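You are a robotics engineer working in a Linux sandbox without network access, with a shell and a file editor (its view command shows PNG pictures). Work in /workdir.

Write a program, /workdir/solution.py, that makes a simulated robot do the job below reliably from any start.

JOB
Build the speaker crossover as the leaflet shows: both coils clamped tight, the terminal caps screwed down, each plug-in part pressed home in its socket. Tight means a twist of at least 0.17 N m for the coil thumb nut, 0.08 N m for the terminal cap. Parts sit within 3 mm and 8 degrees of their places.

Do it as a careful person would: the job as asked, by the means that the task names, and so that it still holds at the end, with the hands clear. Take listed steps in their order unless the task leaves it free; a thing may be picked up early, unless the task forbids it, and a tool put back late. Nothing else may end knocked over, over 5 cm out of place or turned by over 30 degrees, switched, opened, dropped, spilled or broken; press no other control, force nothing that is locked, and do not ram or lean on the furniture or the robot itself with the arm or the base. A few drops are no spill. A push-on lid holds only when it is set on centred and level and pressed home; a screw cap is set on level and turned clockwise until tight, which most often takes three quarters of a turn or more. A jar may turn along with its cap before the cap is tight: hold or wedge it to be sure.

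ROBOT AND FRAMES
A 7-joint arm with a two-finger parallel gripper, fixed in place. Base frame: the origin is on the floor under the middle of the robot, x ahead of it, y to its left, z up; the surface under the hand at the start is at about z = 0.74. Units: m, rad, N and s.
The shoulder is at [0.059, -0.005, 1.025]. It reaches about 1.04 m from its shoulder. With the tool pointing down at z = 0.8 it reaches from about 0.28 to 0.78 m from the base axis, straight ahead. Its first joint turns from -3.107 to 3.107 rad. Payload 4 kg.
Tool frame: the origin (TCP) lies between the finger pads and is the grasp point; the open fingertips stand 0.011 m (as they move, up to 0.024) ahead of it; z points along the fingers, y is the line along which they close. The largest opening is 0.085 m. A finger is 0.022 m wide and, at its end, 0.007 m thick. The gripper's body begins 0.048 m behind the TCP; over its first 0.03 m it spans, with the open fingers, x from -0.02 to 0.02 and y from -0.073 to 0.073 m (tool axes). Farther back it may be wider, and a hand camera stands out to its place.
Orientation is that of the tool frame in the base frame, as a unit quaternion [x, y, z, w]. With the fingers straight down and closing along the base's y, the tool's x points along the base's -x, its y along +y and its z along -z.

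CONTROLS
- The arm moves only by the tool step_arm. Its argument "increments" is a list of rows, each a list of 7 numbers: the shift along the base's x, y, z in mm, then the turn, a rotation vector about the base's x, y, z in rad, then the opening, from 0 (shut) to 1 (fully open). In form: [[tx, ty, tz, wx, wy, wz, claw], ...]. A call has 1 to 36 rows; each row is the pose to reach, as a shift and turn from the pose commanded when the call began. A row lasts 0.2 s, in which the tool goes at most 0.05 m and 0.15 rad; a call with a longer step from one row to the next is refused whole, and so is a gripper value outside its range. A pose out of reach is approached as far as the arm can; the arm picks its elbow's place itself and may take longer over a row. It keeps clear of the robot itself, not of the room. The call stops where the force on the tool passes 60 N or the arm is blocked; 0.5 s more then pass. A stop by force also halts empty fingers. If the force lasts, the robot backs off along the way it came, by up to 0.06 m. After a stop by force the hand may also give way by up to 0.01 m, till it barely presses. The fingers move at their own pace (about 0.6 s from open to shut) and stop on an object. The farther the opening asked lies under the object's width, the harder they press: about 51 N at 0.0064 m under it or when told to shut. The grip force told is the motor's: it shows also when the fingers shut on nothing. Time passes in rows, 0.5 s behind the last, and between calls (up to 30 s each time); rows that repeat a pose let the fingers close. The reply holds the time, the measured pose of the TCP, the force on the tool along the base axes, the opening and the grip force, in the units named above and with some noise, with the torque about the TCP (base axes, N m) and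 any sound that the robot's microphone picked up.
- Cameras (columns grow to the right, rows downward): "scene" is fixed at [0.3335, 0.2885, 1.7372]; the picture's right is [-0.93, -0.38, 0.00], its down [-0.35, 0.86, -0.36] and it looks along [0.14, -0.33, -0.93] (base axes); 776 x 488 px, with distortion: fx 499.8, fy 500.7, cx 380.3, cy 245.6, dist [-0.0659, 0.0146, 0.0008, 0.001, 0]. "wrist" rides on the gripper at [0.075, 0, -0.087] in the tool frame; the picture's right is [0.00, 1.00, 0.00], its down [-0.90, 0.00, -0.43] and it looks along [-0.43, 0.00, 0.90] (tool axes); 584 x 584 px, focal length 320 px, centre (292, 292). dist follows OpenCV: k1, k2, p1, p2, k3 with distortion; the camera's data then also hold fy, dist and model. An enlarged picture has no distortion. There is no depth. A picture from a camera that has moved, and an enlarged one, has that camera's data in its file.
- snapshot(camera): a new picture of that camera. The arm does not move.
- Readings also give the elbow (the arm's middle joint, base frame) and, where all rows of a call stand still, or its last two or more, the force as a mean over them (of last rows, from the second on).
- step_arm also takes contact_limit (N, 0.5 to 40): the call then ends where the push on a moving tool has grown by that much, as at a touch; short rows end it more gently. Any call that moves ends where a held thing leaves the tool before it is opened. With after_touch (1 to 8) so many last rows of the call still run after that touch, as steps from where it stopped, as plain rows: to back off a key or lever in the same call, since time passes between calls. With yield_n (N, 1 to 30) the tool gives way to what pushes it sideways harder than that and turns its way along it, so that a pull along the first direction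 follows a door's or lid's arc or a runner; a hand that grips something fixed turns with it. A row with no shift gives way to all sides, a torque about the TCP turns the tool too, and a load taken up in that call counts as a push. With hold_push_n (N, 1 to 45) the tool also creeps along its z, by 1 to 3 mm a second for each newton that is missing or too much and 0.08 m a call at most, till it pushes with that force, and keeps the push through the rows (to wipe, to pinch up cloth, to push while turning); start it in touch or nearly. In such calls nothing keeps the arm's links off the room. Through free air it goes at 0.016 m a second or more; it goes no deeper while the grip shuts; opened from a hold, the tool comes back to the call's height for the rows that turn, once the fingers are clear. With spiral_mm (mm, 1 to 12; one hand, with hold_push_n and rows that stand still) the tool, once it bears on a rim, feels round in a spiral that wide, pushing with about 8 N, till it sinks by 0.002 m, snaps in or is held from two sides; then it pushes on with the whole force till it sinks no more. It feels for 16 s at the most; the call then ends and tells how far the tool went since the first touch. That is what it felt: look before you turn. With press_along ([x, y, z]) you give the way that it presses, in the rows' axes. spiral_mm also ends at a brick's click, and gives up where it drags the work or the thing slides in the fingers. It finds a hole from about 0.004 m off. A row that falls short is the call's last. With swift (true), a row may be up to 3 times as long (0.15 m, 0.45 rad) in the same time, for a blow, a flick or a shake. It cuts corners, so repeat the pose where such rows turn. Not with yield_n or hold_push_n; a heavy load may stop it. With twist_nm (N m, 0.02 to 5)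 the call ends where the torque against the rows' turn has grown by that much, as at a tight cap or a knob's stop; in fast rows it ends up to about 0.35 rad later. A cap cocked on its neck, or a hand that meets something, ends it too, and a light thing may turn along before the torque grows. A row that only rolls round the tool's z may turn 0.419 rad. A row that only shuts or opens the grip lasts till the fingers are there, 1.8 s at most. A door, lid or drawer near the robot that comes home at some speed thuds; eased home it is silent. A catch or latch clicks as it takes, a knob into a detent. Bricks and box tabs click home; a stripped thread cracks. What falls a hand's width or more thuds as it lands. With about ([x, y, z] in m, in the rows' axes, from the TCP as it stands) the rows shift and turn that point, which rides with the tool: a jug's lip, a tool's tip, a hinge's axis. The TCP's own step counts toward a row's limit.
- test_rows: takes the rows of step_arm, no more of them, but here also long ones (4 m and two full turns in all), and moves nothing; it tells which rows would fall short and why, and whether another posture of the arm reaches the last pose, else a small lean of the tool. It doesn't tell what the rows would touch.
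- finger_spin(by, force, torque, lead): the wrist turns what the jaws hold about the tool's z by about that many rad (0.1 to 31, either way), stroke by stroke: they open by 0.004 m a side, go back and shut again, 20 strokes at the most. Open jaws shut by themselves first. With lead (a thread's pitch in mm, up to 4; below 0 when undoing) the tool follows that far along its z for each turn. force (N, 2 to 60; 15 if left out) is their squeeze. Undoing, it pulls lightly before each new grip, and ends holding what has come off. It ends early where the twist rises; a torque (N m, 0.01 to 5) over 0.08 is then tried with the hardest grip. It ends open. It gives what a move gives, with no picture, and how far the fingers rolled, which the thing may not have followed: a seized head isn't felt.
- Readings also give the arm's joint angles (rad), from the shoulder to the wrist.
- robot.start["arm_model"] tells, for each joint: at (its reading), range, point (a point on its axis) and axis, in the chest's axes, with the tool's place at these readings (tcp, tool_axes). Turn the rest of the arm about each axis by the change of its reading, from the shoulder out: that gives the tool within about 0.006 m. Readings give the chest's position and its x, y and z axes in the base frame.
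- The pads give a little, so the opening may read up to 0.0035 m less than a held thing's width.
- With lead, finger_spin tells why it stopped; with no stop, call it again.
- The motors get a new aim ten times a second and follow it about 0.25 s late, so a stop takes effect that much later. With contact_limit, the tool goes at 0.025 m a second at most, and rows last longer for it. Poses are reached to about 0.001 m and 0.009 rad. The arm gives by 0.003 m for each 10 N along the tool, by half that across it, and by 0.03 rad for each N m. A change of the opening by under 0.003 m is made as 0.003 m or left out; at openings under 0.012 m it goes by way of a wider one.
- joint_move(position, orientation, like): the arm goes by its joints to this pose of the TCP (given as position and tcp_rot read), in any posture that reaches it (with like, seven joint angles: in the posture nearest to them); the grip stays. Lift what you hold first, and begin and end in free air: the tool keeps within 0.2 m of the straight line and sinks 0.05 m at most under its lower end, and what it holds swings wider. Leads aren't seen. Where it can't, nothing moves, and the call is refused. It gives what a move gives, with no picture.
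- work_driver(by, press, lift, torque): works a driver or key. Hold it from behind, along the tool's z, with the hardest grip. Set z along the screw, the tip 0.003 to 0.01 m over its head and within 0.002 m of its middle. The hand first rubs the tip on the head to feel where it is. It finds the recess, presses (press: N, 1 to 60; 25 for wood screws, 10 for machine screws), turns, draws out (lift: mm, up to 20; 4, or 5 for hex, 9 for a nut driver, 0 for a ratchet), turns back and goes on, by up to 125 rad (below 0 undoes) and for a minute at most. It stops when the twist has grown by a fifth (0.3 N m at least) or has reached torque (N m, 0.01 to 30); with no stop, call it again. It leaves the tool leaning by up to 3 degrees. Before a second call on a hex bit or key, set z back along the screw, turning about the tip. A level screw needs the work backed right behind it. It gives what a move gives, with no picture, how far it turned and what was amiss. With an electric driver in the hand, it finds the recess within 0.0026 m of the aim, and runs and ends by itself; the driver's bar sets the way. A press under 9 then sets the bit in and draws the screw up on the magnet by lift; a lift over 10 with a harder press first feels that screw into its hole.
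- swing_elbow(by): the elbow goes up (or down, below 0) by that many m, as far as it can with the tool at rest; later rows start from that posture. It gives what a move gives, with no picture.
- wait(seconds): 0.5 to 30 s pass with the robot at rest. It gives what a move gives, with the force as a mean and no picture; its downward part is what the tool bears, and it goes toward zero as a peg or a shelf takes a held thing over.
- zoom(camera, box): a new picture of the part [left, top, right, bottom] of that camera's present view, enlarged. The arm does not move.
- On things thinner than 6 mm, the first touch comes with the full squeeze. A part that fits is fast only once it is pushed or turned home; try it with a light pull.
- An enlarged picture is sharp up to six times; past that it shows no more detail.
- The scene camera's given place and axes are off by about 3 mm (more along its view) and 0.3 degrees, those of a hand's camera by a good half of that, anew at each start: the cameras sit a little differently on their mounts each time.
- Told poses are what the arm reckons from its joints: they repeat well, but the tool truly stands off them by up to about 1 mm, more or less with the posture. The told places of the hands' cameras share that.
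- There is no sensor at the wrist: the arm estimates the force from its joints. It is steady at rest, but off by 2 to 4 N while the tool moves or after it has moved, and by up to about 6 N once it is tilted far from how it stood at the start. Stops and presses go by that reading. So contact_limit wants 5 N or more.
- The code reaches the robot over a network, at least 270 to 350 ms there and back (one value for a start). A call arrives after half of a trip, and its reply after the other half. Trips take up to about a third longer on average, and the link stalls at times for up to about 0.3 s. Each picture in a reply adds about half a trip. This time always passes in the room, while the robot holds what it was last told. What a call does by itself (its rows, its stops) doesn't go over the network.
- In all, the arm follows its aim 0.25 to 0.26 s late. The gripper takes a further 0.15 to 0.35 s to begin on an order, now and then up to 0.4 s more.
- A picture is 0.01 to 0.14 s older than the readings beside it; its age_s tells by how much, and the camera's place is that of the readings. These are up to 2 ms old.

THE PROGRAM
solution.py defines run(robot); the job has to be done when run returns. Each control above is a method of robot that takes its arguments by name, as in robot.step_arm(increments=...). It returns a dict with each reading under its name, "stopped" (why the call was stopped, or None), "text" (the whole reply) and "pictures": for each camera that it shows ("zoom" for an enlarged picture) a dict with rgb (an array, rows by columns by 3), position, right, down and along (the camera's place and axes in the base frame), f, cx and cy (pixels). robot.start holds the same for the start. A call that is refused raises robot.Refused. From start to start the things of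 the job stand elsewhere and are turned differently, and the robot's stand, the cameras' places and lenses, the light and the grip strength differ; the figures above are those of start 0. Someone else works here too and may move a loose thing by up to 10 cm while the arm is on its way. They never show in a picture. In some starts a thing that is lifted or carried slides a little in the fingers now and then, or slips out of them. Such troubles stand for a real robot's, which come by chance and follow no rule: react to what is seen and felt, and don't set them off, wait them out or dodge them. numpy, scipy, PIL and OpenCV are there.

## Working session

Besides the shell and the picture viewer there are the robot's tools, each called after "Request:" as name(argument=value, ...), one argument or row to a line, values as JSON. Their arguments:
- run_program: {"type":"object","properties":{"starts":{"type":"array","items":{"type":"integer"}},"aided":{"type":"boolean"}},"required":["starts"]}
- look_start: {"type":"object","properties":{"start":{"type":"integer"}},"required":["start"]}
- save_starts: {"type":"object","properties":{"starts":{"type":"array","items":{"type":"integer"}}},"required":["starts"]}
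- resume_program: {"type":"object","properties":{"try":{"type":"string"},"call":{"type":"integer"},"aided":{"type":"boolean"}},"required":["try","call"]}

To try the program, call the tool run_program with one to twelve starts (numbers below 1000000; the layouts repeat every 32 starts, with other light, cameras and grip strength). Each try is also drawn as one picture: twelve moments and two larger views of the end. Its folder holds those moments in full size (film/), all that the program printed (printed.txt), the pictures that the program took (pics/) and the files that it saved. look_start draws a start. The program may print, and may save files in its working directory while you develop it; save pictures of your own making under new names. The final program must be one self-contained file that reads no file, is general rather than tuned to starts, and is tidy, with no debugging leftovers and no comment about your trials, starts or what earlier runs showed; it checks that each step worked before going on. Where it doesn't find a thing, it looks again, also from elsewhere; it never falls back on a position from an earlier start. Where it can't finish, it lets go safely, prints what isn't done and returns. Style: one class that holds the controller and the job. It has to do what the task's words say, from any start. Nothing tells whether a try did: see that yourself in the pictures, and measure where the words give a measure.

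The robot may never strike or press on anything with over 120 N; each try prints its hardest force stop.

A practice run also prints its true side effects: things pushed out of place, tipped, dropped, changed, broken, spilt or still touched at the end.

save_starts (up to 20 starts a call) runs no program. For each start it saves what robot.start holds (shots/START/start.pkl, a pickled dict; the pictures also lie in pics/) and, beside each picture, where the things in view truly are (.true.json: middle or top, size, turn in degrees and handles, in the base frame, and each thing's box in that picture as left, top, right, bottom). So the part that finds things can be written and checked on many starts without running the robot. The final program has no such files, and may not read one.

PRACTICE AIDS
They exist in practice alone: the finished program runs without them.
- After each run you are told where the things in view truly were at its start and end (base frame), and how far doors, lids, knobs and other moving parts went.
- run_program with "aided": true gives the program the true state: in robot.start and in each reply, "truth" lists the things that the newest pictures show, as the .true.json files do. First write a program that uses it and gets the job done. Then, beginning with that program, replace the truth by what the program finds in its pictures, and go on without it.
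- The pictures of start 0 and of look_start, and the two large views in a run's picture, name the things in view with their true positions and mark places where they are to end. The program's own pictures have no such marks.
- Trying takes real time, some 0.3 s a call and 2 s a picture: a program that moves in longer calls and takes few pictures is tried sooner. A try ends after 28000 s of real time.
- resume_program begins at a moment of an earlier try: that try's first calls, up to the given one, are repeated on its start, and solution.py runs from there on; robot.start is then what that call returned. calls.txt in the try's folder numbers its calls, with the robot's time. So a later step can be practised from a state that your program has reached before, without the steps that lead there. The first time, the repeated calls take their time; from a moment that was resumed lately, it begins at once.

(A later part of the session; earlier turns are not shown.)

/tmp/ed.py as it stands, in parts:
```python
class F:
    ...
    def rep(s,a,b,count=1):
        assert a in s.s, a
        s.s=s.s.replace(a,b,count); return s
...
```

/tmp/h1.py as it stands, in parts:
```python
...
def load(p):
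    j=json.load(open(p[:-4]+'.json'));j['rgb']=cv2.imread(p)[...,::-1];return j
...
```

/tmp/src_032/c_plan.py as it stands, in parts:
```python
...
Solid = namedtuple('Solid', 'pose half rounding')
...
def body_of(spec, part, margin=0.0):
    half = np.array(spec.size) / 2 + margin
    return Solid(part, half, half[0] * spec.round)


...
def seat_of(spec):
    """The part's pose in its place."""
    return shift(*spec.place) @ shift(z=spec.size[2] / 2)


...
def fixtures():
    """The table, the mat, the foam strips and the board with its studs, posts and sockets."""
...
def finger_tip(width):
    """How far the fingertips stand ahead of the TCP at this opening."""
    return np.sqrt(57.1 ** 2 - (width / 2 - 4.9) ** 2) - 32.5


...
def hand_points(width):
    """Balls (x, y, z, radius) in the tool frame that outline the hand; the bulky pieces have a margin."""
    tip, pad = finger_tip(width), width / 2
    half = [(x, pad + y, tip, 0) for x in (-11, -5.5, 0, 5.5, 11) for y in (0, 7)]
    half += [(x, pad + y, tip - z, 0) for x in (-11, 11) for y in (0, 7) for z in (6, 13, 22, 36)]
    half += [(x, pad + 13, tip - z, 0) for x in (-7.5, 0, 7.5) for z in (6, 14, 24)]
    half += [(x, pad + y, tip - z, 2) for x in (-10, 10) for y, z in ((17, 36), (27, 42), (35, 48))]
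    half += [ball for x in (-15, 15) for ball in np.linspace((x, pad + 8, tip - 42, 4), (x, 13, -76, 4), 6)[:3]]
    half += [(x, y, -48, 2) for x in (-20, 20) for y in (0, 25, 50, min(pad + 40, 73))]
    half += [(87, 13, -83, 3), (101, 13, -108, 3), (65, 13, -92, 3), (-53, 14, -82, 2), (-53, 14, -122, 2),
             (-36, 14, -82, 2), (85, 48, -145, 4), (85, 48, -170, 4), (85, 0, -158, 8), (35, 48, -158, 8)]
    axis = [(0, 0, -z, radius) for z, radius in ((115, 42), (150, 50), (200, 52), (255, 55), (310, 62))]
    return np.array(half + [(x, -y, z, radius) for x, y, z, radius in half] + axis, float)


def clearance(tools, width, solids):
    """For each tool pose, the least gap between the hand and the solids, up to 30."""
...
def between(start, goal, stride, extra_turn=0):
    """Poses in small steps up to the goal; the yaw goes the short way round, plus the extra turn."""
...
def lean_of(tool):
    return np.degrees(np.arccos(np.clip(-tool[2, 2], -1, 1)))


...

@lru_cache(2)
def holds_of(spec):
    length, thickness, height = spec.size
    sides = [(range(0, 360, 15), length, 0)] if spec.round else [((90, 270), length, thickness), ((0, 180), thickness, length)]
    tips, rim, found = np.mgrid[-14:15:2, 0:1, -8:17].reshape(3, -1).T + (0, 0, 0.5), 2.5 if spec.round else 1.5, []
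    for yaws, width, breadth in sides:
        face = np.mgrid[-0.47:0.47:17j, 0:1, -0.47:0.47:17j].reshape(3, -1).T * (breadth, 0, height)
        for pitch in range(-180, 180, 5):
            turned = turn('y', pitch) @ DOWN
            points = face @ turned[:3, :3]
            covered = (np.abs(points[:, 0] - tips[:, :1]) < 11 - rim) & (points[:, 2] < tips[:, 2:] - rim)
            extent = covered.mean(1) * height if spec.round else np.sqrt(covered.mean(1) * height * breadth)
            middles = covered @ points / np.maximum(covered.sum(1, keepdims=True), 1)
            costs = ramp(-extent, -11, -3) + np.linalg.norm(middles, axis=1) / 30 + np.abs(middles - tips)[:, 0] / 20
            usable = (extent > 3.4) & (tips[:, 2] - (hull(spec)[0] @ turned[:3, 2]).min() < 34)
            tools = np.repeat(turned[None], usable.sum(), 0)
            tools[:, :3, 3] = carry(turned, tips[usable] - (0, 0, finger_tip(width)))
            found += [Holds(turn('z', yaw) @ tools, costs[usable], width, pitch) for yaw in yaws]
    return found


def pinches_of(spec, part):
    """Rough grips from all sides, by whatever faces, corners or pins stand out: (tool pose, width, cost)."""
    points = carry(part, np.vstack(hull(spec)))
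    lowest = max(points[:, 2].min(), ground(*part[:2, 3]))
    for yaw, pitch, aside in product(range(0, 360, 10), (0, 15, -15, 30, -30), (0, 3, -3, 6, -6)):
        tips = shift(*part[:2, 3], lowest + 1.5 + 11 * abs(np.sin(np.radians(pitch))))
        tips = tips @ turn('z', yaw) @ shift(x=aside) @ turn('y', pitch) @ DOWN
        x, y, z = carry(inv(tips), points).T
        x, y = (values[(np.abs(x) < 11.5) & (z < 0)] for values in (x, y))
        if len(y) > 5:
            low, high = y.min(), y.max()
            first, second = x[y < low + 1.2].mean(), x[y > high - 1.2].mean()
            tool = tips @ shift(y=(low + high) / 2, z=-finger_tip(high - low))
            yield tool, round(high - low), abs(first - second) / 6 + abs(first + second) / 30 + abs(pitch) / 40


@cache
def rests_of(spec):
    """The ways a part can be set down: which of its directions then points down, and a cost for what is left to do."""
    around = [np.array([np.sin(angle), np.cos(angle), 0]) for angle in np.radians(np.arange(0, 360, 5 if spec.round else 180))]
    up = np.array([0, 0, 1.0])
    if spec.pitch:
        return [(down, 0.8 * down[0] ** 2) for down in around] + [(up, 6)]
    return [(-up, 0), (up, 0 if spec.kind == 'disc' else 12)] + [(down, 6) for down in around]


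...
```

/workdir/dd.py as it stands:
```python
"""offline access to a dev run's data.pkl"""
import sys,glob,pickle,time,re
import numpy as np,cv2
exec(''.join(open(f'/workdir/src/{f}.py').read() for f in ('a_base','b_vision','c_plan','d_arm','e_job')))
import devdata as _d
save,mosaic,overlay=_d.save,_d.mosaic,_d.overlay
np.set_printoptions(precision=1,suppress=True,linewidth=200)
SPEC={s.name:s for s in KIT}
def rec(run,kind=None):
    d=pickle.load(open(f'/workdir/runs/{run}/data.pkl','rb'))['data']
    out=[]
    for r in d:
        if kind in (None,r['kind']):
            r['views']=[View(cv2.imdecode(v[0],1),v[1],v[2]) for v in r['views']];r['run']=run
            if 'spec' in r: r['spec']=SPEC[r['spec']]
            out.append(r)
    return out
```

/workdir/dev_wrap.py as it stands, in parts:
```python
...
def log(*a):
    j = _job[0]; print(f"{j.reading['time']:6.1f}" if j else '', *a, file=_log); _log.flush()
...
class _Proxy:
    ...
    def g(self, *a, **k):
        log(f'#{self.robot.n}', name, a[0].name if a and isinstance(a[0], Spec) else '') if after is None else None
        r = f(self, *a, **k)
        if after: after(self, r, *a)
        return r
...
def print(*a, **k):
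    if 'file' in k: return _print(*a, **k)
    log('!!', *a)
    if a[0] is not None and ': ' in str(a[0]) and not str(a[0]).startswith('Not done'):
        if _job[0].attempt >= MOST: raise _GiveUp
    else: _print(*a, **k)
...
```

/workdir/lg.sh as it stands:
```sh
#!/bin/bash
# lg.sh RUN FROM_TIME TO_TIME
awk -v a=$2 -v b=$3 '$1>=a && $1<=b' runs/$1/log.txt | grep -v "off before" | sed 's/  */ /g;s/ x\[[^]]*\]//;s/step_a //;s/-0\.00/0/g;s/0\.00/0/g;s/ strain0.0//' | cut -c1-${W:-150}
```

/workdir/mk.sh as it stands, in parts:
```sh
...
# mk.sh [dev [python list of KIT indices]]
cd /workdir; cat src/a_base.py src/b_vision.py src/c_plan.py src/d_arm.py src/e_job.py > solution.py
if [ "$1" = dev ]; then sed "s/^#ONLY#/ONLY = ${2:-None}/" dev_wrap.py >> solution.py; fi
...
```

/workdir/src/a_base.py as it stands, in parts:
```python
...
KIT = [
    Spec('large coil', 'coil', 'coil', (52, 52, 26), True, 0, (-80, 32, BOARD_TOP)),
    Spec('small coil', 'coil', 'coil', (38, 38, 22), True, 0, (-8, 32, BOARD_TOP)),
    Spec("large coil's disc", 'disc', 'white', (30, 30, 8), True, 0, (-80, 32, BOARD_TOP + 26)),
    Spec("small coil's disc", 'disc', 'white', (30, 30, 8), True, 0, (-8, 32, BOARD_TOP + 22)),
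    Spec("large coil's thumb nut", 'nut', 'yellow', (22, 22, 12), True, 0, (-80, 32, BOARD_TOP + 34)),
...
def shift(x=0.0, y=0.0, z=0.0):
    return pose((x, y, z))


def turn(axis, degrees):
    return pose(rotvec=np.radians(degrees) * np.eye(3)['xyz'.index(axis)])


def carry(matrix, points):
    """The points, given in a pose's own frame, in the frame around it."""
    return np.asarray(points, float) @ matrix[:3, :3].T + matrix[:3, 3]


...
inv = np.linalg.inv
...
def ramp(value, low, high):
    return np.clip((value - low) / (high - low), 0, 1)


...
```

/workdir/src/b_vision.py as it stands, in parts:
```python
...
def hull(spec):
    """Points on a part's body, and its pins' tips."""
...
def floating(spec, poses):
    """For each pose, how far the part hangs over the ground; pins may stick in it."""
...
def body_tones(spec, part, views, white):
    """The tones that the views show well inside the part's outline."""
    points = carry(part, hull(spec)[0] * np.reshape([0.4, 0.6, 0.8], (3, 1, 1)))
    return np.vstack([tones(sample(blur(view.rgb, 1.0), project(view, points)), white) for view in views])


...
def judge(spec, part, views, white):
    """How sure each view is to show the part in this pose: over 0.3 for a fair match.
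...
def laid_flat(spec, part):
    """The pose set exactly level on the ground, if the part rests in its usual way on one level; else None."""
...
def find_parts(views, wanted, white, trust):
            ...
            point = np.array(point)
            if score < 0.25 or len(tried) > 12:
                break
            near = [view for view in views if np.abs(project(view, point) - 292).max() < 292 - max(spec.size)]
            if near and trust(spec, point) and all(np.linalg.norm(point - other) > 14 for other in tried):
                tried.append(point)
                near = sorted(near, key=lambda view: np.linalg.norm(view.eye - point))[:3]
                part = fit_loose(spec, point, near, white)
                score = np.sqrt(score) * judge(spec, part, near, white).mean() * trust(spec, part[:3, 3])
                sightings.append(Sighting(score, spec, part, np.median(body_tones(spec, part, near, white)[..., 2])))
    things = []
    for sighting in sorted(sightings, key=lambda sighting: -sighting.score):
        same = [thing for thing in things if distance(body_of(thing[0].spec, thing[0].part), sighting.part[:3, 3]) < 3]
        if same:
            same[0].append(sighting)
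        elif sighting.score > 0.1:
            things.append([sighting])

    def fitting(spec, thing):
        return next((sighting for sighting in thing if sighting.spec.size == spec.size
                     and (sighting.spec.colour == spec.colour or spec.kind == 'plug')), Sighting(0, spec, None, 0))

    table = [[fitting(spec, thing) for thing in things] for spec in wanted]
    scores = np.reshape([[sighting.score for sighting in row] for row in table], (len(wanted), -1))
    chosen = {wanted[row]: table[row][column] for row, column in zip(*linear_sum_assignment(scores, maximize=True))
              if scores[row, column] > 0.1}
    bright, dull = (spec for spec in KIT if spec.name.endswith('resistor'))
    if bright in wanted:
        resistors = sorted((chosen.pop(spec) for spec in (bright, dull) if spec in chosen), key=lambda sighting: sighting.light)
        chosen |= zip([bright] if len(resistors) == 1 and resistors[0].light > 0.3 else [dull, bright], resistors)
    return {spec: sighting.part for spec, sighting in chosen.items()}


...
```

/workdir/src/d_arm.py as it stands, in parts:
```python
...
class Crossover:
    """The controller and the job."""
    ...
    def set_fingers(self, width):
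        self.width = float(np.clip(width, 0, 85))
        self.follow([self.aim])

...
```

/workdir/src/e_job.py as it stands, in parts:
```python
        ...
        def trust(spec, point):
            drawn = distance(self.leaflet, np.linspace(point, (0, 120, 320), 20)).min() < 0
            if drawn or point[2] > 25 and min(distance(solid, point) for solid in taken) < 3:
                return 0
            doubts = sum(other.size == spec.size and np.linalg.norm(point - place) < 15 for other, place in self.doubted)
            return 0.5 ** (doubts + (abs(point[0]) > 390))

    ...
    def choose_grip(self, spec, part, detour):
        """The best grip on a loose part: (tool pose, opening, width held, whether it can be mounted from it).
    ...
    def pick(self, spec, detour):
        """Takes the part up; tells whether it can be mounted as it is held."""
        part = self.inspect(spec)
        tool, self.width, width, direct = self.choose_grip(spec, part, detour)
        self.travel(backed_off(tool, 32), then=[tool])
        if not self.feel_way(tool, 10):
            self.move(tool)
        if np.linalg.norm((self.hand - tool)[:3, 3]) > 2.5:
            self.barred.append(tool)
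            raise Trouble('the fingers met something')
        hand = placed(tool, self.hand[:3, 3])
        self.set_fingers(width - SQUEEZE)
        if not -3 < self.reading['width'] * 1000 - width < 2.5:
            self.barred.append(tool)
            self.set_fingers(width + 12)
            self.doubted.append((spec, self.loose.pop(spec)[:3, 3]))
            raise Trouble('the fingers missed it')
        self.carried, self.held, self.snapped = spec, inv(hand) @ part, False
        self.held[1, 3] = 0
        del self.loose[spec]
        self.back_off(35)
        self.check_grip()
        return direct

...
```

```bash
cd /workdir; for r in runs/034_*; do echo "== $r"; grep -E "!!|GAVE|REFUSED|thud|crack" $r/log.txt | cut -c8-110 | uniq -c; done; grep -E "seen.*relay|found" runs/034_start77/log.txt | cut -c1-170 | head -12;  grep -E "seen.*film|found" runs/034_start78/log.txt | cut -c1-170 | head -12
```

```text
== runs/034_start35
      1 !! white resistor: it is not where it was seen
      1 !! white resistor: the fingers missed it
      1 !! The crossover is built.
== runs/034_start43
      1 !! red terminal cap: no route for the arm
      1 !! The crossover is built.
== runs/034_start48
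      1 !! midrange capacitor: the fingers met something
      1 !! The crossover is built.
== runs/034_start72
      1 !! large coil's disc: it is not where it was seen
      1 !! small coil's thumb nut: stopped in row 5: the held thing left the tool; the commanded pose is now th
      1 !! relay: out of reach
      1 !! The crossover is built.
== runs/034_start74
      1 !! bass capacitor: it is not where it was seen
      1 !! The crossover is built.
== runs/034_start77
      1 !! small coil: it slipped out of the fingers
      1 !! white resistor: it is not where it was seen
      3 !! relay: the fingers missed it
      5 !! relay: it was not found
      1 GAVE UP relay
      8 !! relay: it was not found
      1 GAVE UP relay
      1 !! The crossover is built.
== runs/034_start78
      1 !! red terminal cap: stopped in row 5: the held thing left the tool; the commanded pose is now the meas
      3 !! film capacitor: the fingers missed it
      5 !! film capacitor: it was not found
      1 GAVE UP film capacitor
      8 !! film capacitor: it was not found
      1 GAVE UP film capacitor
      1 !! The crossover is built.
== runs/034_start82
      1 !! small coil's thumb nut: stopped in row 3: the held thing left the tool; the commanded pose is now th
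      1 !! The crossover is built.
== runs/034_start84
      1 !! The crossover is built.
== runs/034_start85
      1 !! The crossover is built.
  70.2   found 0[-203 98] 1[-186 -18] 2[-354 71] 3[-212 -172] 4[-91 -176] 5[68 -178] 6[-371 -61] 7[-160 -204] 10[159 -179] 11[194 -106] 12[215 124] 13[184 64] 14[261 67] 
 227.4   found 1[-186 -18] 2[-354 71] 3[-212 -172] 4[-91 -176] 5[67 -179] 6[-371 -62] 7[-160 -204] 10[159 -179] 11[194 -106] 12[215 124] 13[184 64] 14[262 67] 9[287 -210]
1332.7   found 10[160 -179] 11[194 -105] 12[215 127] 13[184 65] 14[261 67] 9[288 -209] 8[49 -121] missing []
1550.4   seen [158.5 -179.1 15.5] z[-0.89 0.46 -0.00] x[-0.46 -0.89 0.00] relay [0.66 0.77] flat err[0.4 0.1 0.5] tilt90
1613.9   found 10[159 -179] 11[194 -106] 12[215 127] 13[184 64] 14[261 67] missing []
1630.5   seen [158.3 -178.8 15.5] z[-0.88 0.47 -0.00] x[-0.47 -0.88 0.00] relay [0.61 0.71] flat err[0.2 0.3 0.5] tilt90
1699.3   found 10[159 -178] 11[194 -105] 12[215 129] 13[184 64] 14[260 68] missing []
1715.8   seen [158.8 -178.9 15.5] z[-0.88 0.47 0.00] x[-0.47 -0.88 -0.00] relay [0.59 0.65] flat err[0.7 0.3 0.5] tilt90
1780.2   found 11[194 -105] 12[215 128] 13[184 65] 14[261 68] missing ['relay']
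1780.2 !! relay: it was not found
1832.5   found 11[194 -105] 12[214 128] 13[184 65] 14[261 68] missing ['relay']
1832.5 !! relay: it was not found
  66.8   found 0[-287 121] 1[-212 60] 2[-118 -170] 3[-263 -193] 4[-258 -97] 5[-332 -120] 6[65 -147] 7[5 -240] 10[146 -162] 11[265 -187] 12[267 -20] 13[205 57] 14[338 208]
 909.3   found 6[58 -127] 7[7 -242] 10[145 -163] 11[264 -187] 12[267 -20] 13[205 57] 14[337 208] 9[253 -102] 8[365 -152] missing []
1680.0   seen [266.8 -19.9 16.5] z[-0.99 0.17 -0.00] x[-0.17 -0.99 0.00] film capa [0.66 0.75] flat err[0.4 -1.2 0.5] tilt90
1749.4   found 12[266 -21] 13[205 57] missing ['bass capacitor']
1763.8   seen [266.8 -20.2 16.5] z[-0.99 0.17 0.00] x[-0.17 -0.99 0.00] film capa [0.45 0.63] flat err[0.4 -1.6 0.5] tilt90
1833.0   found 12[266 -20] 13[205 57] 14[338 207] missing []
1848.5   seen [267.0 -20.1 16.5] z[-0.99 0.17 -0.00] x[-0.17 -0.99 0.00] film capa [0.63 0.57] flat err[0.5 -1.4 0.5] tilt90
1919.2   found 13[204 57] 14[337 206] missing ['film capacitor']
1919.2 !! film capacitor: it was not found
1969.3   found 13[204 57] 14[337 207] missing ['film capacitor']
1969.3 !! film capacitor: it was not found
2018.8   found 13[205 57] 14[337 207] missing ['film capacitor']
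```

```bash
cd /workdir && export OMP_NUM_THREADS=1; ./lg.sh 034_start77 1550 1735 | grep -vE "found|seen|survey|free_hand" | cut -c1-150; ./lg.sh 034_start78 1680 1870 | grep -vE "found|seen|survey|free_hand"| cut -c1-150; cat > /tmp/m4.py <<'E'
import sys;sys.path.insert(0,'/workdir')
from dd import *
tiles=[]
for run,n in (('034_start77','relay'),('034_start78','film capacitor')):
    r=[r for r in rec(run,'loose') if r['spec'].name==n][0]
    tiles+=[cv2.resize(v.rgb,(300,300),interpolation=cv2.INTER_AREA) for v in r['views']]
save(tiles,4)
E
python /tmp/m4.py
```

```text
1550.4 grip [158.5 -179.1 43.9] z[0 0 -1.00] lean0 open14 direct=False
1558.6 #547 10 [158.6 -179.1 43.6] F[2 1 2] w42.0 g0 
1563.6 !! relay: the fingers missed it
1630.5 grip [158.3 -178.8 43.9] z[0 0 -1.00] lean0 open14 direct=False
1644.4 #600 10 [157.6 -177.9 43.5] F[1 0 -1] w42.0 g0 
1647.7 #602 [157.5 -177.7 46.2] F[0 2 5] w16.3 g1 
1649.7 !! relay: the fingers missed it
1715.8 grip [158.8 -178.9 43.9] z[0 0 -1.00] lean0 open14 direct=False
1725.3 #652 10 [159.1 -178.8 44.0] F[-1 1 -1] w42.3 g0 
1728.6 #654 [159.6 -178.0 45.9] F[-2 1 7] w15.6 g1 
1730.7 !! relay: the fingers missed it
1680.0 grip [266.8 -19.9 44.6] z[0 0 -1.00] lean0 open14 direct=False
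1680.0 short would fall short: row 5, 6, 7, 8, 9, 10, 11, 12 (row 5: joint 7 at its end (1 is at the shoulder); short by 05 m and 0.07 rad; another po
1680.0 short would fall short: row 9, 10, 11, 12, 13, 14, 15, 16, 17, 18, 19, 20, 21 (row 9: joint 6, 7 at its end (1 is at the shoulder); short by 01
1695.7 #624 10 [267.3 -20.0 44.5] F[0 0 1] w44.8 g0 
1701.0 !! film capacitor: the fingers missed it
1763.8 grip [266.8 -20.2 44.6] z[0 0 -1.00] lean0 open14 direct=False
1763.8 short would fall short: row 7, 8, 9, 10, 11, 12, 13, 14, 15, 16, 17, 18, 19, 20, 21 (row 7: joint 5, 7 at its end (1 is at the shoulder); short
1763.8 short would fall short: row 12, 13, 14, 15, 16, 17, 18, 19, 20, 21, 22, 23, 24, 25, 26, 27, 28, 29, 30 (row 12: joint 5, 7 at its end (1 is at 
1777.8 #679 10 [266.6 -20.0 44.4] F[1 1 1] w45.2 g0 
1782.9 !! film capacitor: the fingers missed it
1797.6 short would fall short: row 30, 31, 32, 33, 34, 35, 36 (row 30: joint 5, 7 at its end (1 is at the shoulder); short by 07 m and 0.209 rad; anot
1797.6 short would fall short: row 30, 31, 32, 33, 34, 35, 36 (row 30: joint 5, 7 at its end (1 is at the shoulder); short by 02 m and 0.628 rad; anot
1820.6 short would fall short: row 30, 31, 32, 33, 34, 35, 36 (row 30: joint 5, 7 at its end (1 is at the shoulder); short by 04 m and 0.105 rad; anot
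1820.6 short would fall short: row 27, 28, 29, 30, 31, 32, 33, 34, 35, 36 (row 27: joint 5, 7 at its end (1 is at the shoulder); short by 02 m and 0.0
1848.5 grip [267.0 -20.1 44.6] z[0 0 -1.00] lean0 open14 direct=False
1848.5 short would fall short: row 2, 3, 4, 5, 6, 7, 8, 9 (row 2: joint 7 at its end (1 is at the shoulder); short by 0.01 m and 0.07 rad; another pos
1848.5 short would fall short: row 4, 5, 6, 7, 8, 9, 10, 11, 12, 13, 14, 15, 16, 17 (row 4: joint 6, 7 at its end (1 is at the shoulder); short by 0.0
1866.2 #738 10 [267.5 -19.9 44.8] F[0 0 2] w45.2 g0 
```

View /workdir/pics/a.png

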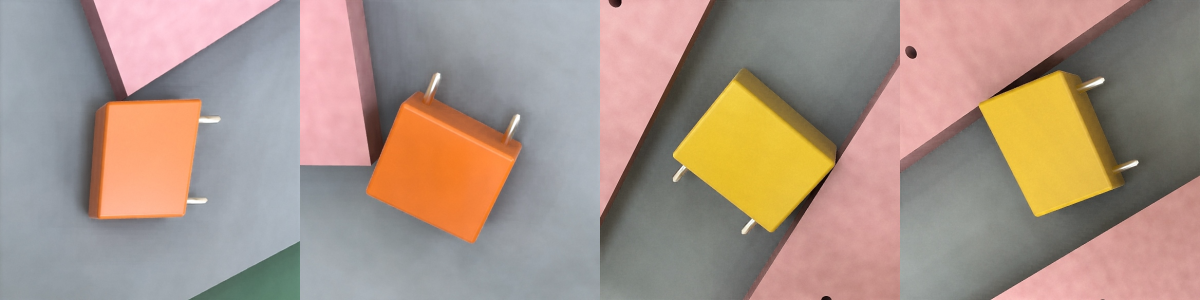

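```bash
cd /workdir && export OMP_NUM_THREADS=1; cat > /tmp/bite.py <<'E'
import sys;sys.path.insert(0,'/workdir')
from dd import *
V=lambda s:[np.array(x.split(),float) for x in re.findall(r'\[([-\d. ]+)\]',s)]
def TT(l):
    p,z,x=V(l)[:3];z/=np.linalg.norm(z);x-=z*(x@z);x/=np.linalg.norm(x);T=np.eye(4);T[:3,:3]=np.c_[x,np.cross(z,x),z];T[:3,3]=p;return T
rows=[]
for f in sorted(glob.glob('runs/0*/log.txt')):
    if int(f[5:8])<int(sys.argv[1]): continue
    L=open(f).read().split('\n')
    for i,l in enumerate(L):
        if '  seen' in l: S=l
        if '  grip' in l and int(f[5:8])!=32:
            part,tool=TT(S),TT(l);nm=re.search(r'\] ([a-z][a-z \']+) \[',S).group(1)
            inst=[x for x in L[:i] if ' install ' in x][-1].split('install ')[1].strip()
            spec=SPEC[inst] if inst.startswith(nm) else next(s for s in KIT if s.name.startswith(nm))
            rel=inv(part)@tool;P=carry(inv(tool)@part,np.vstack(hull(spec)));w=np.ptp(P[:,1]);tip=finger_tip(w)
            m=np.abs(P[:,0])<11;
            lo,hi=P[m&(P[:,2]<tip),1].min(),P[m&(P[:,2]<tip),1].max()
            bite=min(tip-P[m&(P[:,1]<lo+1.2),2].min(),tip-P[m&(P[:,1]>hi-1.2),2].min())
            res='?'
            for x in L[i+1:]:
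                if '!!' in x: res=x.split(': ',1)[-1][:42];break
                if '  seen' in x or 'held F' in x: res='ok';break
            rows.append((round(bite,1),f[6:8]+'_'+f[14:-8],spec.name[:9],'D' if 'True' in l else 'pinch' if abs(rel[2,1])>.1 or (not spec.round and .1<abs(rel[0,1])<.99) else 'hold',round(abs(rel[2,1]),2),round(lean_of(tool)),res))
for r in sorted(rows):
    if r[0]<5.5 or r[3]=='pinch' or ('missed' in r[-1] or 'met' in r[-1]): print(*r)
print(len(rows))
E
python /tmp/bite.py 27
```

```text
0.6 34_35 white res pinch 1.0 30 the fingers missed it
1.7 34_84 film capa pinch 0.8 30 ok
1.9 27_2 fuse pinch 0.89 15 the fingers missed it
1.9 27_4 relay hold 0.0 0 the fingers missed it
1.9 29_4 relay hold 0.0 0 the fingers missed it
1.9 34_77 relay hold 0.0 0 the fingers missed it
1.9 34_77 relay hold 0.0 0 the fingers missed it
1.9 34_77 relay hold 0.0 0 the fingers missed it
2.4 27_2 fuse pinch 1.0 0 ok
2.5 27_7 fuse pinch 1.0 0 ok
2.6 34_82 fuse pinch 1.0 0 ok
2.9 27_5 film capa hold 0.0 0 ok
2.9 29_6 film capa hold 0.0 0 ok
2.9 34_78 film capa hold 0.0 0 the fingers missed it
2.9 34_78 film capa hold 0.0 0 the fingers missed it
2.9 34_78 film capa hold 0.0 0 the fingers missed it
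3.6 33_3 white res hold 0.01 30 ok
3.7 34_35 grey resi pinch 1.0 0 ok
3.8 27_2 white res pinch 1.0 0 ok
3.8 34_35 white res pinch 1.0 0 ok
3.8 34_78 grey resi pinch 1.0 0 ok
3.8 34_82 grey resi pinch 1.0 0 ok
3.8 34_85 grey resi pinch 1.0 0 ok
3.9 27_5 relay hold 0.0 10 ok
4.6 34_43 bass capa pinch 1.0 15 ok
4.8 27_0 fuse hold 0.0 2 ok
4.8 27_9 fuse hold 0.0 2 ok
5.4 27_1 fuse hold 0.0 2 ok
5.4 34_35 fuse hold 0.0 2 ok
5.4 34_74 fuse hold 0.0 2 ok
5.4 34_84 fuse hold 0.0 2 ok
6.0 34_84 grey resi pinch 1.0 30 ok
7.5 29_19 film capa D 0.0 60 the fingers met something
7.8 27_4 midrange  hold 0.0 4 the fingers met something
7.8 27_4 midrange  hold 0.0 4 the fingers met something
7.8 34_78 bass capa pinch 0.99 30 ok
8.5 27_0 small coi D 0.0 0 the fingers missed it
8.5 27_15 large coi D 0.0 0 the fingers missed it
8.5 33_21 small coi D 0.0 0 the fingers missed it
9.8 34_84 midrange  pinch 0.87 15 ok
10.9 27_15 midrange  pinch 1.0 0 ok
10.9 29_9 film capa hold 0.0 0 the fingers missed it
13.0 29_19 midrange  D 0.0 60 the fingers met something
13.1 34_48 midrange  D 0.01 60 the fingers met something
15.3 27_4 small coi D 0.0 0 the fingers missed it
16.0 27_2 bass capa D 0.0 50 the fingers met something
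17.5 29_12 bass capa D 0.01 60 the fingers met something
17.6 27_4 bass capa D 0.0 60 the fingers met something
17.6 29_12 bass capa D 0.0 60 the fingers met something
671
```

```bash
cd /workdir && export OMP_NUM_THREADS=1; for p in "034_start48 met" "029_start12 met" "029_start19 met" "034_start72 out.of.reach" "034_start43 no.route"; do set -- $p; echo "== $1"; grep -v short runs/$1/log.txt | grep -B3 -m1 "!!.*$2" | cut -c1-175; done
```

```text
== 034_start48
1800.3   seen [70.0 -153.7 17.8] z[0.71 0.71 -0.00] x[0.27 -0.27 0.92] midrange  [0.52 0.52] flat err[0.0 -0.8 -0.3] tilt90
1800.3   grip [77.8 -142.7 34.5] z[-0.57 -0.66 -0.50] x[-0.44 -0.27 0.86] lean60 open14 direct=True strain0.0
1813.8    #659 step_a 10 [77.1 -142.3 39.0] F[0 1 4] w32.4 g0 row 9: TOUCH 
1813.8 !! midrange capacitor: the fingers met something
== 029_start12
 484.5   seen [-109.6 -154.7 21.3] z[-0.87 -0.50 0.00] x[0.07 -0.12 0.99] bass capa [0.63 0.64] flat err[0.0 -0.1 -0.3] tilt90
 484.5   grip [-120.3 -158.9 34.7] z[0.78 0.38 -0.50] x[0.38 0.34 0.86] lean60 open14 direct=True strain0.0
 496.1    #256 step_a 10 [-121.4 -157.9 42.8] F[1 1 5] w38.8 g0 row 9: TOUCH 
 496.1 !! bass capacitor: the fingers met something
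== 029_start19
 228.7   seen [150.2 94.5 16.5] z[-1.00 -0.06 0.00] x[0.06 -1.00 0.00] film capa [0.65 0.66] flat err[0.4 -0.0 1.0] tilt90
 228.7   grip [127.1 93.1 34.5] z[0.86 0.05 -0.50] x[0.50 0.03 0.87] lean60 open14 direct=True strain0.0
 238.3    #124 step_a 10 [127.3 93.3 37.3] F[-3 1 7] w45.6 g0  
 239.9 !! film capacitor: the fingers met something
== 034_start72
1572.2 #582 mount relay
1578.7   held F[-3 0 -3] d [-0.7 0.1 0.0] rot [15.7 -0.0 -0.1] err[-1.5 2.6 3.9] tilt3/16
1578.7   socket [0.3 -0.1 0.2]
1581.1 !! relay: out of reach
== 034_start43
 906.1   grip [-227.2 -262.3 24.1] z[0.05 0.86 -0.50] x[-0.05 0.51 0.86] lean60 open14 direct=False strain0.0
 906.1 #309 unwind 
 917.5    #311 joint_ [74.4 -33.3 219.6] F[-1 -1 -1] w32.4 g0  
 917.5 !! red terminal cap: no route for the arm
```

```bash
cd /workdir && export OMP_NUM_THREADS=1; cat > /tmp/c1.py <<'E'
import sys;sys.path.insert(0,'/workdir')
from dd import *
def TT(p,z,x):
    p,z,x=map(np.array,(p,z,x));z/=np.linalg.norm(z);x-=z*(x@z);x/=np.linalg.norm(x);T=np.eye(4);T[:3,:3]=np.c_[x,np.cross(z,x),z];T[:3,3]=p;return T
T=TT([77.1,-142.3,39.0],[-0.57,-0.66,-0.50],[-0.44,-0.27,0.86])
for s in KIT[6:13]:
    P=carry(inv(T)@seat_of(s),hull(s)[0]);print(s.name,P[np.argmin(np.hypot(P[:,0],P[:,1]))],clearance([T],32,[body_of(s,seat_of(s))]))
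print(clearance([T],32,fixtures()[2:]),clearance([T],32,fixtures()[:2]))
T=TT([127.3,93.3,37.3],[0.86,0.05,-0.50],[0.50,0.03,0.87])
print([round(float(clearance([T],45,[s])[0]),1) for s in fixtures()[:12]])
print(carry(T,[(-53,14,-82),(-53,-14,-82),(-20,60,-48),(-20,-60,-48)]), carry(inv(T),[(98,42,40),(52,42,40),(-8,32,61),(125,82,21)]))
E
python /tmp/c1.py; grep -m1 found runs/029_start19/log.txt | cut -c1-250; grep -A12 "film capacitor: the fingers met" runs/029_start19/log.txt | grep -E "grip|step_a" | cut -c1-150; grep -A12 "the fingers met" runs/034_start48/log.txt | grep -E "grip|step_a" | cut -c1-150
```

```text
red terminal cap [ -33.3  137.7 -110. ] [30.]
black terminal cap [ -52.3  105.9 -134.1] [30.]
white resistor [-15.2  94.9 -76.2] [30.]
grey resistor [ -4.9  68.1 -51.2] [12.6]
relay [ -30.2   64.2 -101.4] [28.6]
fuse [-25.7  36.5 -77.4] [5.5]
film capacitor [ 11.7 106.7 -34.9] [30.]
[8.3] [5.8]
[16.8, 7.9, 6.2, 30.0, 30.0, 30.0, 30.0, 22.6, 22.2, 4.5, 21.9, 8.2]
[[ 30.8  73.6  32.6]
 [ 29.1 101.6  32.6]
 [ 79.3  30.4  44.1]
 [ 72.3 150.2  44. ]] [[ -13.9   49.5  -29.2]
 [ -36.9   46.8  -68.9]
 [ -49.1   53.3 -131.8]
 [ -15.6   11.1    5.6]]
  68.9   found 0[-222 104] 1[-172 -4] 2[-119 -223] 3[-212 -134] 4[-267 -178] 5[-347 -131] 6[90 -218] 7[40 -177] 10[325 -29] 11[169 -233] 12[151 95] 13[259 164] 14[165 54] 9[177 -106] 8[378 28] missing []
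 255.2   grip [136.2 93.6 33.6] z[0.00 -0.00 -1.00] x[1.00 0.06 0.00] lean0 open14 direct=False strain0.0
 262.8    #138 step_a 10 [136.2 93.2 33.4] F[-2 -0 2] w45.2 g0  
 266.1    #140 step_a [136.2 93.5 33.5] F[-2 -0 1] w30.8 g49  
 277.2    #144 step_a 6 [-50.2 -160.6 33.8] F[-1 -0 2] w30.8 g49 row 14: TOUCH 
 287.2   grip [-50.2 -160.3 34.0] z[0.75 0.44 -0.50] x[0.43 0.25 0.87] lean60 open14 direct=True strain0.0
 295.7    #155 step_a 10 [-49.9 -159.6 33.6] F[-4 0 3] w44.8 g0  
 298.8    #157 step_a [-49.9 -159.6 33.8] F[-4 0 3] w30.8 g48  
1827.4   grip [70.4 -153.8 38.7] z[-0.02 0.02 -1.00] x[-0.70 -0.71 0.00] lean1 open14 direct=False strain0.0
1835.1    #672 step_a 10 [70.4 -154.3 38.3] F[0 -0 2] w32.4 g0  
1838.2    #674 step_a [70.3 -154.1 38.5] F[0 -0 2] w17.5 g58  
1849.0    #678 step_a 6 [69.9 -153.9 38.4] F[-1 -1 2] w17.5 g58 row 14: TOUCH 
1858.7   grip [83.4 -148.4 32.9] z[-0.83 -0.25 -0.50] x[-0.50 -0.08 0.86] lean60 open14 direct=True strain0.0
1867.1    #689 step_a 10 [83.9 -148.8 32.8] F[-1 1 3] w32.9 g0  
1870.4    #691 step_a [83.9 -148.7 33.0] F[-1 1 3] w17.5 g60  
```

```bash
cd /workdir && export OMP_NUM_THREADS=1; cp -r src /tmp/src_034; cat > /tmp/e.py <<'E'
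import sys;sys.path.insert(0,'/tmp')
from ed import F
with F('src/c_plan.py') as f:
    f.rep("    half += [(87, 13, -83, 3)","    half += [(side * x, y, z, 2) for side in (-1, 1) for x, y, z in ((19, 45, -64), (28, 36, -79), (30, 18, -79))]\n    half += [(87, 13, -83, 3)")
    f.rep('''            usable = (extent > 3.4)''','''            costs += slightness(tips[:, 2] - np.where(covered, points[:, 2] - 0.4, np.inf).min(1))
            usable = (extent > 3.4)''')
    f.rep('''@lru_cache(2)
def holds_of''','''def slightness(bite):
    """The cost of a grip that reaches so far past the part's edge: on a slight one the fingertips ride off."""
    return 6 * ramp(-bite, -4.5, -2)


@lru_cache(2)
def holds_of''')
    f.between("        x, y = (values[(np.abs(x) < 11.5)","\n\n@cache\ndef rests_of",'''        x, y, z = (values[(np.abs(x) < 11.5) & (z < 0)] for values in (x, y, z))
        if len(y) > 5:
            low, high = y.min(), y.max()
            ends = y < low + 1.2, y > high - 1.2
            first, second = (x[end].mean() for end in ends)
            cost = abs(first - second) / 6 + abs(first + second) / 30 + abs(pitch) / 40
            cost += slightness(min(1 - z[end].min() for end in ends))
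            yield tips @ shift(y=(low + high) / 2, z=-finger_tip(high - low)), round(high - low), cost
''')
with F('src/b_vision.py') as f:
    f.rep("score = np.sqrt(score) * judge(spec, part, near, white).mean() * trust(spec, part[:3, 3])","score = (np.sqrt(score) * judge(spec, part, near, white).mean() - 0.1) * trust(spec, part[:3, 3])")
    f.rep("elif sighting.score > 0.1:","elif sighting.score > 0:")
    f.rep("scores = np.reshape([[sighting.score for sighting in row]","scores = np.reshape([[max(sighting.score, 0) for sighting in row]")
    f.rep("if scores[row, column] > 0.1}","if scores[row, column] > 0}")
with F('src/e_job.py') as f:
    f.rep('''            self.barred.append(tool)
            self.set_fingers(width + 12)''','''            self.barred += [tool, tool @ turn('z', 180)]
            self.set_fingers(width + 12)''')
E
python /tmp/e.py; cat > /tmp/mc.py <<'E'
import sys;sys.path.insert(0,'/workdir')
from dd import *
import inspect,textwrap
def fake(run):
    j=Crossover.__new__(Crossover);j.frame=pickle.load(open(f'/workdir/runs/{run}/data.pkl','rb'))['frame']
    j.reading=dict(position=[.48,-.1,.95],tcp_rot=[0,1,0,0]);j.lag=np.eye(4);j.loose={};j.mounted=[];j.barred=[];j.attempt=0
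    j.camera=shift(75,0,-87);j.leaflet=Solid(shift(0,185)@turn('x',-33)@shift(0,47,150),(215,50,153),0);return j
def lying(spec,x,y,yaw):
    T=shift(x,y,9+spec.size[1]/2)@turn('z',yaw)@turn('x',90);return laid_flat(spec,T)
def cost_of(j,spec,T):
    got={}
    def tr(fr,ev,arg):
        if ev=='return' and fr.f_code.co_name=='choose_grip': got.update(c=fr.f_locals.get('best_cost'))
    sys.setprofile(tr)
    try: g=j.choose_grip(spec,T,4)
    except Trouble: g=None
    sys.setprofile(None);return got['c'],g
if __name__=='__main__':
    j=fake('034_start77');rng=np.random.default_rng(int(sys.argv[1]))
    if sys.argv[1]=='0':
      for run,n in (('034_start77','relay'),('034_start78','film capacitor')):
        r=[r for r in rec(run,'loose') if r['spec'].name==n][0];c,g=cost_of(j,r['spec'],r['T']);print(n,round(c,1),g[1:],(inv(r['T'])@g[0])[:3,1],round(lean_of(g[0])))
    for spec in [KIT[i] for i in eval(sys.argv[2])]:
        C=[]
        while len(C)<40:
            a=(round(rng.uniform(130,335)),round(rng.uniform(-190,60)),round(rng.uniform(0,360)));T=lying(spec,*a)
            if T is None or T[2,3]>23 or floating(spec,T[None])[0]<-.5: continue
            C.append((round(float(cost_of(j,spec,T)[0]),1),a))
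        C.sort();print(spec.name,[c for c,a in C[::5]],C[-5:],flush=True)
E
(timeout 550 python /tmp/mc.py 0 "[8,10,11]" > /tmp/o1 2>&1 & timeout 550 python /tmp/mc.py 1 "[12,13,14]" > /tmp/o2 2>&1; wait); cat /tmp/o1 /tmp/o2
```

```text
relay 8.3 (34, 28, False) [ 1. -0. -0.] 25
film capacitor 7.0 (45, 31, False) [ 1. -0.  0.] 0
white resistor [3.8, 4.4, 4.5, 4.8, 5.2, 5.7, 7.6, 7.7] [(7.7, (251, -105, 109)), (7.8, (255, -24, 238)), (8.1, (168, -22, 70)), (8.1, (268, -110, 256)), (8.1, (273, -108, 63))]
relay [3.2, 4.2, 4.3, 4.8, 5.4, 6.0, 7.4, 8.1] [(8.1, (271, 55, 272)), (8.3, (226, -109, 264)), (8.3, (275, -20, 276)), (8.3, (288, -185, 85)), (8.4, (246, -28, 72))]
fuse [4.0, 4.4, 4.6, 4.9, 5.3, 6.7, 8.5, 8.8] [(8.8, (321, -109, 115)), (8.9, (140, -26, 4)), (8.9, (217, -20, 103)), (9.0, (243, -183, 75)), (9.2, (181, -30, 106))]
film capacitor [3.1, 3.8, 4.4, 4.6, 4.9, 5.5, 6.3, 7.0] [(7.0, (189, 51, 95)), (7.0, (231, 53, 103)), (7.0, (260, -101, 77)), (7.0, (276, 51, 275)), (8.4, (145, 51, 194))]
midrange capacitor [3.7, 4.2, 5.0, 5.2, 5.5, 7.5, 7.7, 8.1] [(8.1, (171, -28, 96)), (8.1, (196, -38, 91)), (8.1, (227, -18, 122)), (8.1, (281, -18, 294)), (8.3, (229, -21, 285))]
bass capacitor [3.0, 4.1, 4.2, 5.0, 5.2, 5.4, 6.1, 7.9] [(7.9, (145, -60, 10)), (7.9, (243, -28, 259)), (8.1, (312, -111, 269)), (8.2, (261, -107, 76)), (8.3, (295, -102, 102))]
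```

```bash
cd /workdir && export OMP_NUM_THREADS=1; for r in runs/034_*; do echo -n "${r:14} "; awk '/ install /{printf " |%s", substr($4,1,3)} /IN False/{printf "F"} /IN True/{printf "T"} /set_down/{printf "s"} /SNAP/{printf "*"} /proud/{if($3>1.3||$3<-1.5) printf "(%.1f)",$3} /calibrated/{printf "c"} /unwind/{printf "u"}' $r/log.txt; echo; done; cat > /tmp/l2.py <<'E'
import sys;sys.path.insert(0,'/workdir')
from dd import *
o={}
for run in sorted(glob.glob('runs/03[234]*')+glob.glob('runs/027*')):
    try: R=rec(run[5:],'loose')
    except Exception: continue
    for r in R:
        s=r['spec']
        if 'resistor' in s.name and judge(s,r['T'],r['views'],r['white']).min()>.17:
            o.setdefault(s.name,[]).append((round(float(np.median(body_tones(s,r['T'],r['views'],r['white'])[...,2])),2),run[14:]))
for k,v in o.items(): v.sort();print(k,len(v),v[:5],v[-5:])
E
python /tmp/l2.py
```

```text
35 c |larusT |smasT |larT |smaT |larT |smaT |redT |blaT |whis*T* |gres*T* |rels*T* |fuss*T* |fil*T* |mid*T* |bass*T*
43 c |larsT |smaT |larsT |smasT |larT |smasT |redusT |blaT |whi*T* |gres*T* |rel*T* |fuss*T* |fil*T* |mids*T* |bascs*T*
48 c |larusT |smaT |larT |smasT |larT |smaT |redT |blaT |whis*T* |gres*T* |rels*T* |fuss*T* |fils*T* |midss*T* |bas*T*
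72 c |larT |smasT |larT |smaT |larT |smassT |redT |blassT |whi*T* |gre*T* |relsu*T* |fuss*T* |fil*T* |mids*T* |bass*T*
74 c |larsT |smasT |larT |smaT |larT |smaT |redT |blaT |whis*T* |gre*T* |rel*T* |fuss*T* |filc*T* |mid*T* |bass*T*
77 c |larT |smaT |larsT |smaT |larT |smaT |redssT |blaT |whic*T* |gres*T* |rel |fuss*T* |fils*T* |mid*T* |bas*T*(-4.8) |relu
78 c |larsT |smasT |larT |smaT |larT(-1.6) |smaT |redsT |blaT |whis*T* |gres*T* |rel*T* |fus*T* |fil |mids*T* |bass*T*(-4.5) |filu
82 c |larsT |smasT |larT |smaT |larT |smaT |redsssT |blaT |whi*T* |gres*T* |rels*T* |fuss*T* |fil*T* |mids*T* |bass*T*
84 c |larT |smaT |larT |smaT |larT |smaT |redT |blaT |whis*T* |gres*T* |rels*T* |fuss*T* |fils*T* |mids*T* |bass*T*
85 c |larT |smaT |larT |smaT |larT |smaT |redT |blaT |whi*T* |gres*T* |rels*T* |fuss*T* |fils*T* |mids*T* |bas*T*
white resistor 48 [(0.2, '84'), (0.23, '74'), (0.23, '77'), (0.24, '11'), (0.24, '20')] [(0.45, '4'), (0.46, '74'), (0.47, '18'), (0.52, '4'), (0.56, '3')]
grey resistor 36 [(-0.29, '1'), (-0.28, '2'), (-0.26, '0'), (-0.21, '78'), (-0.2, '35')] [(0.01, '85'), (0.01, '85'), (0.02, '4'), (0.03, '85'), (0.05, '82')]
```

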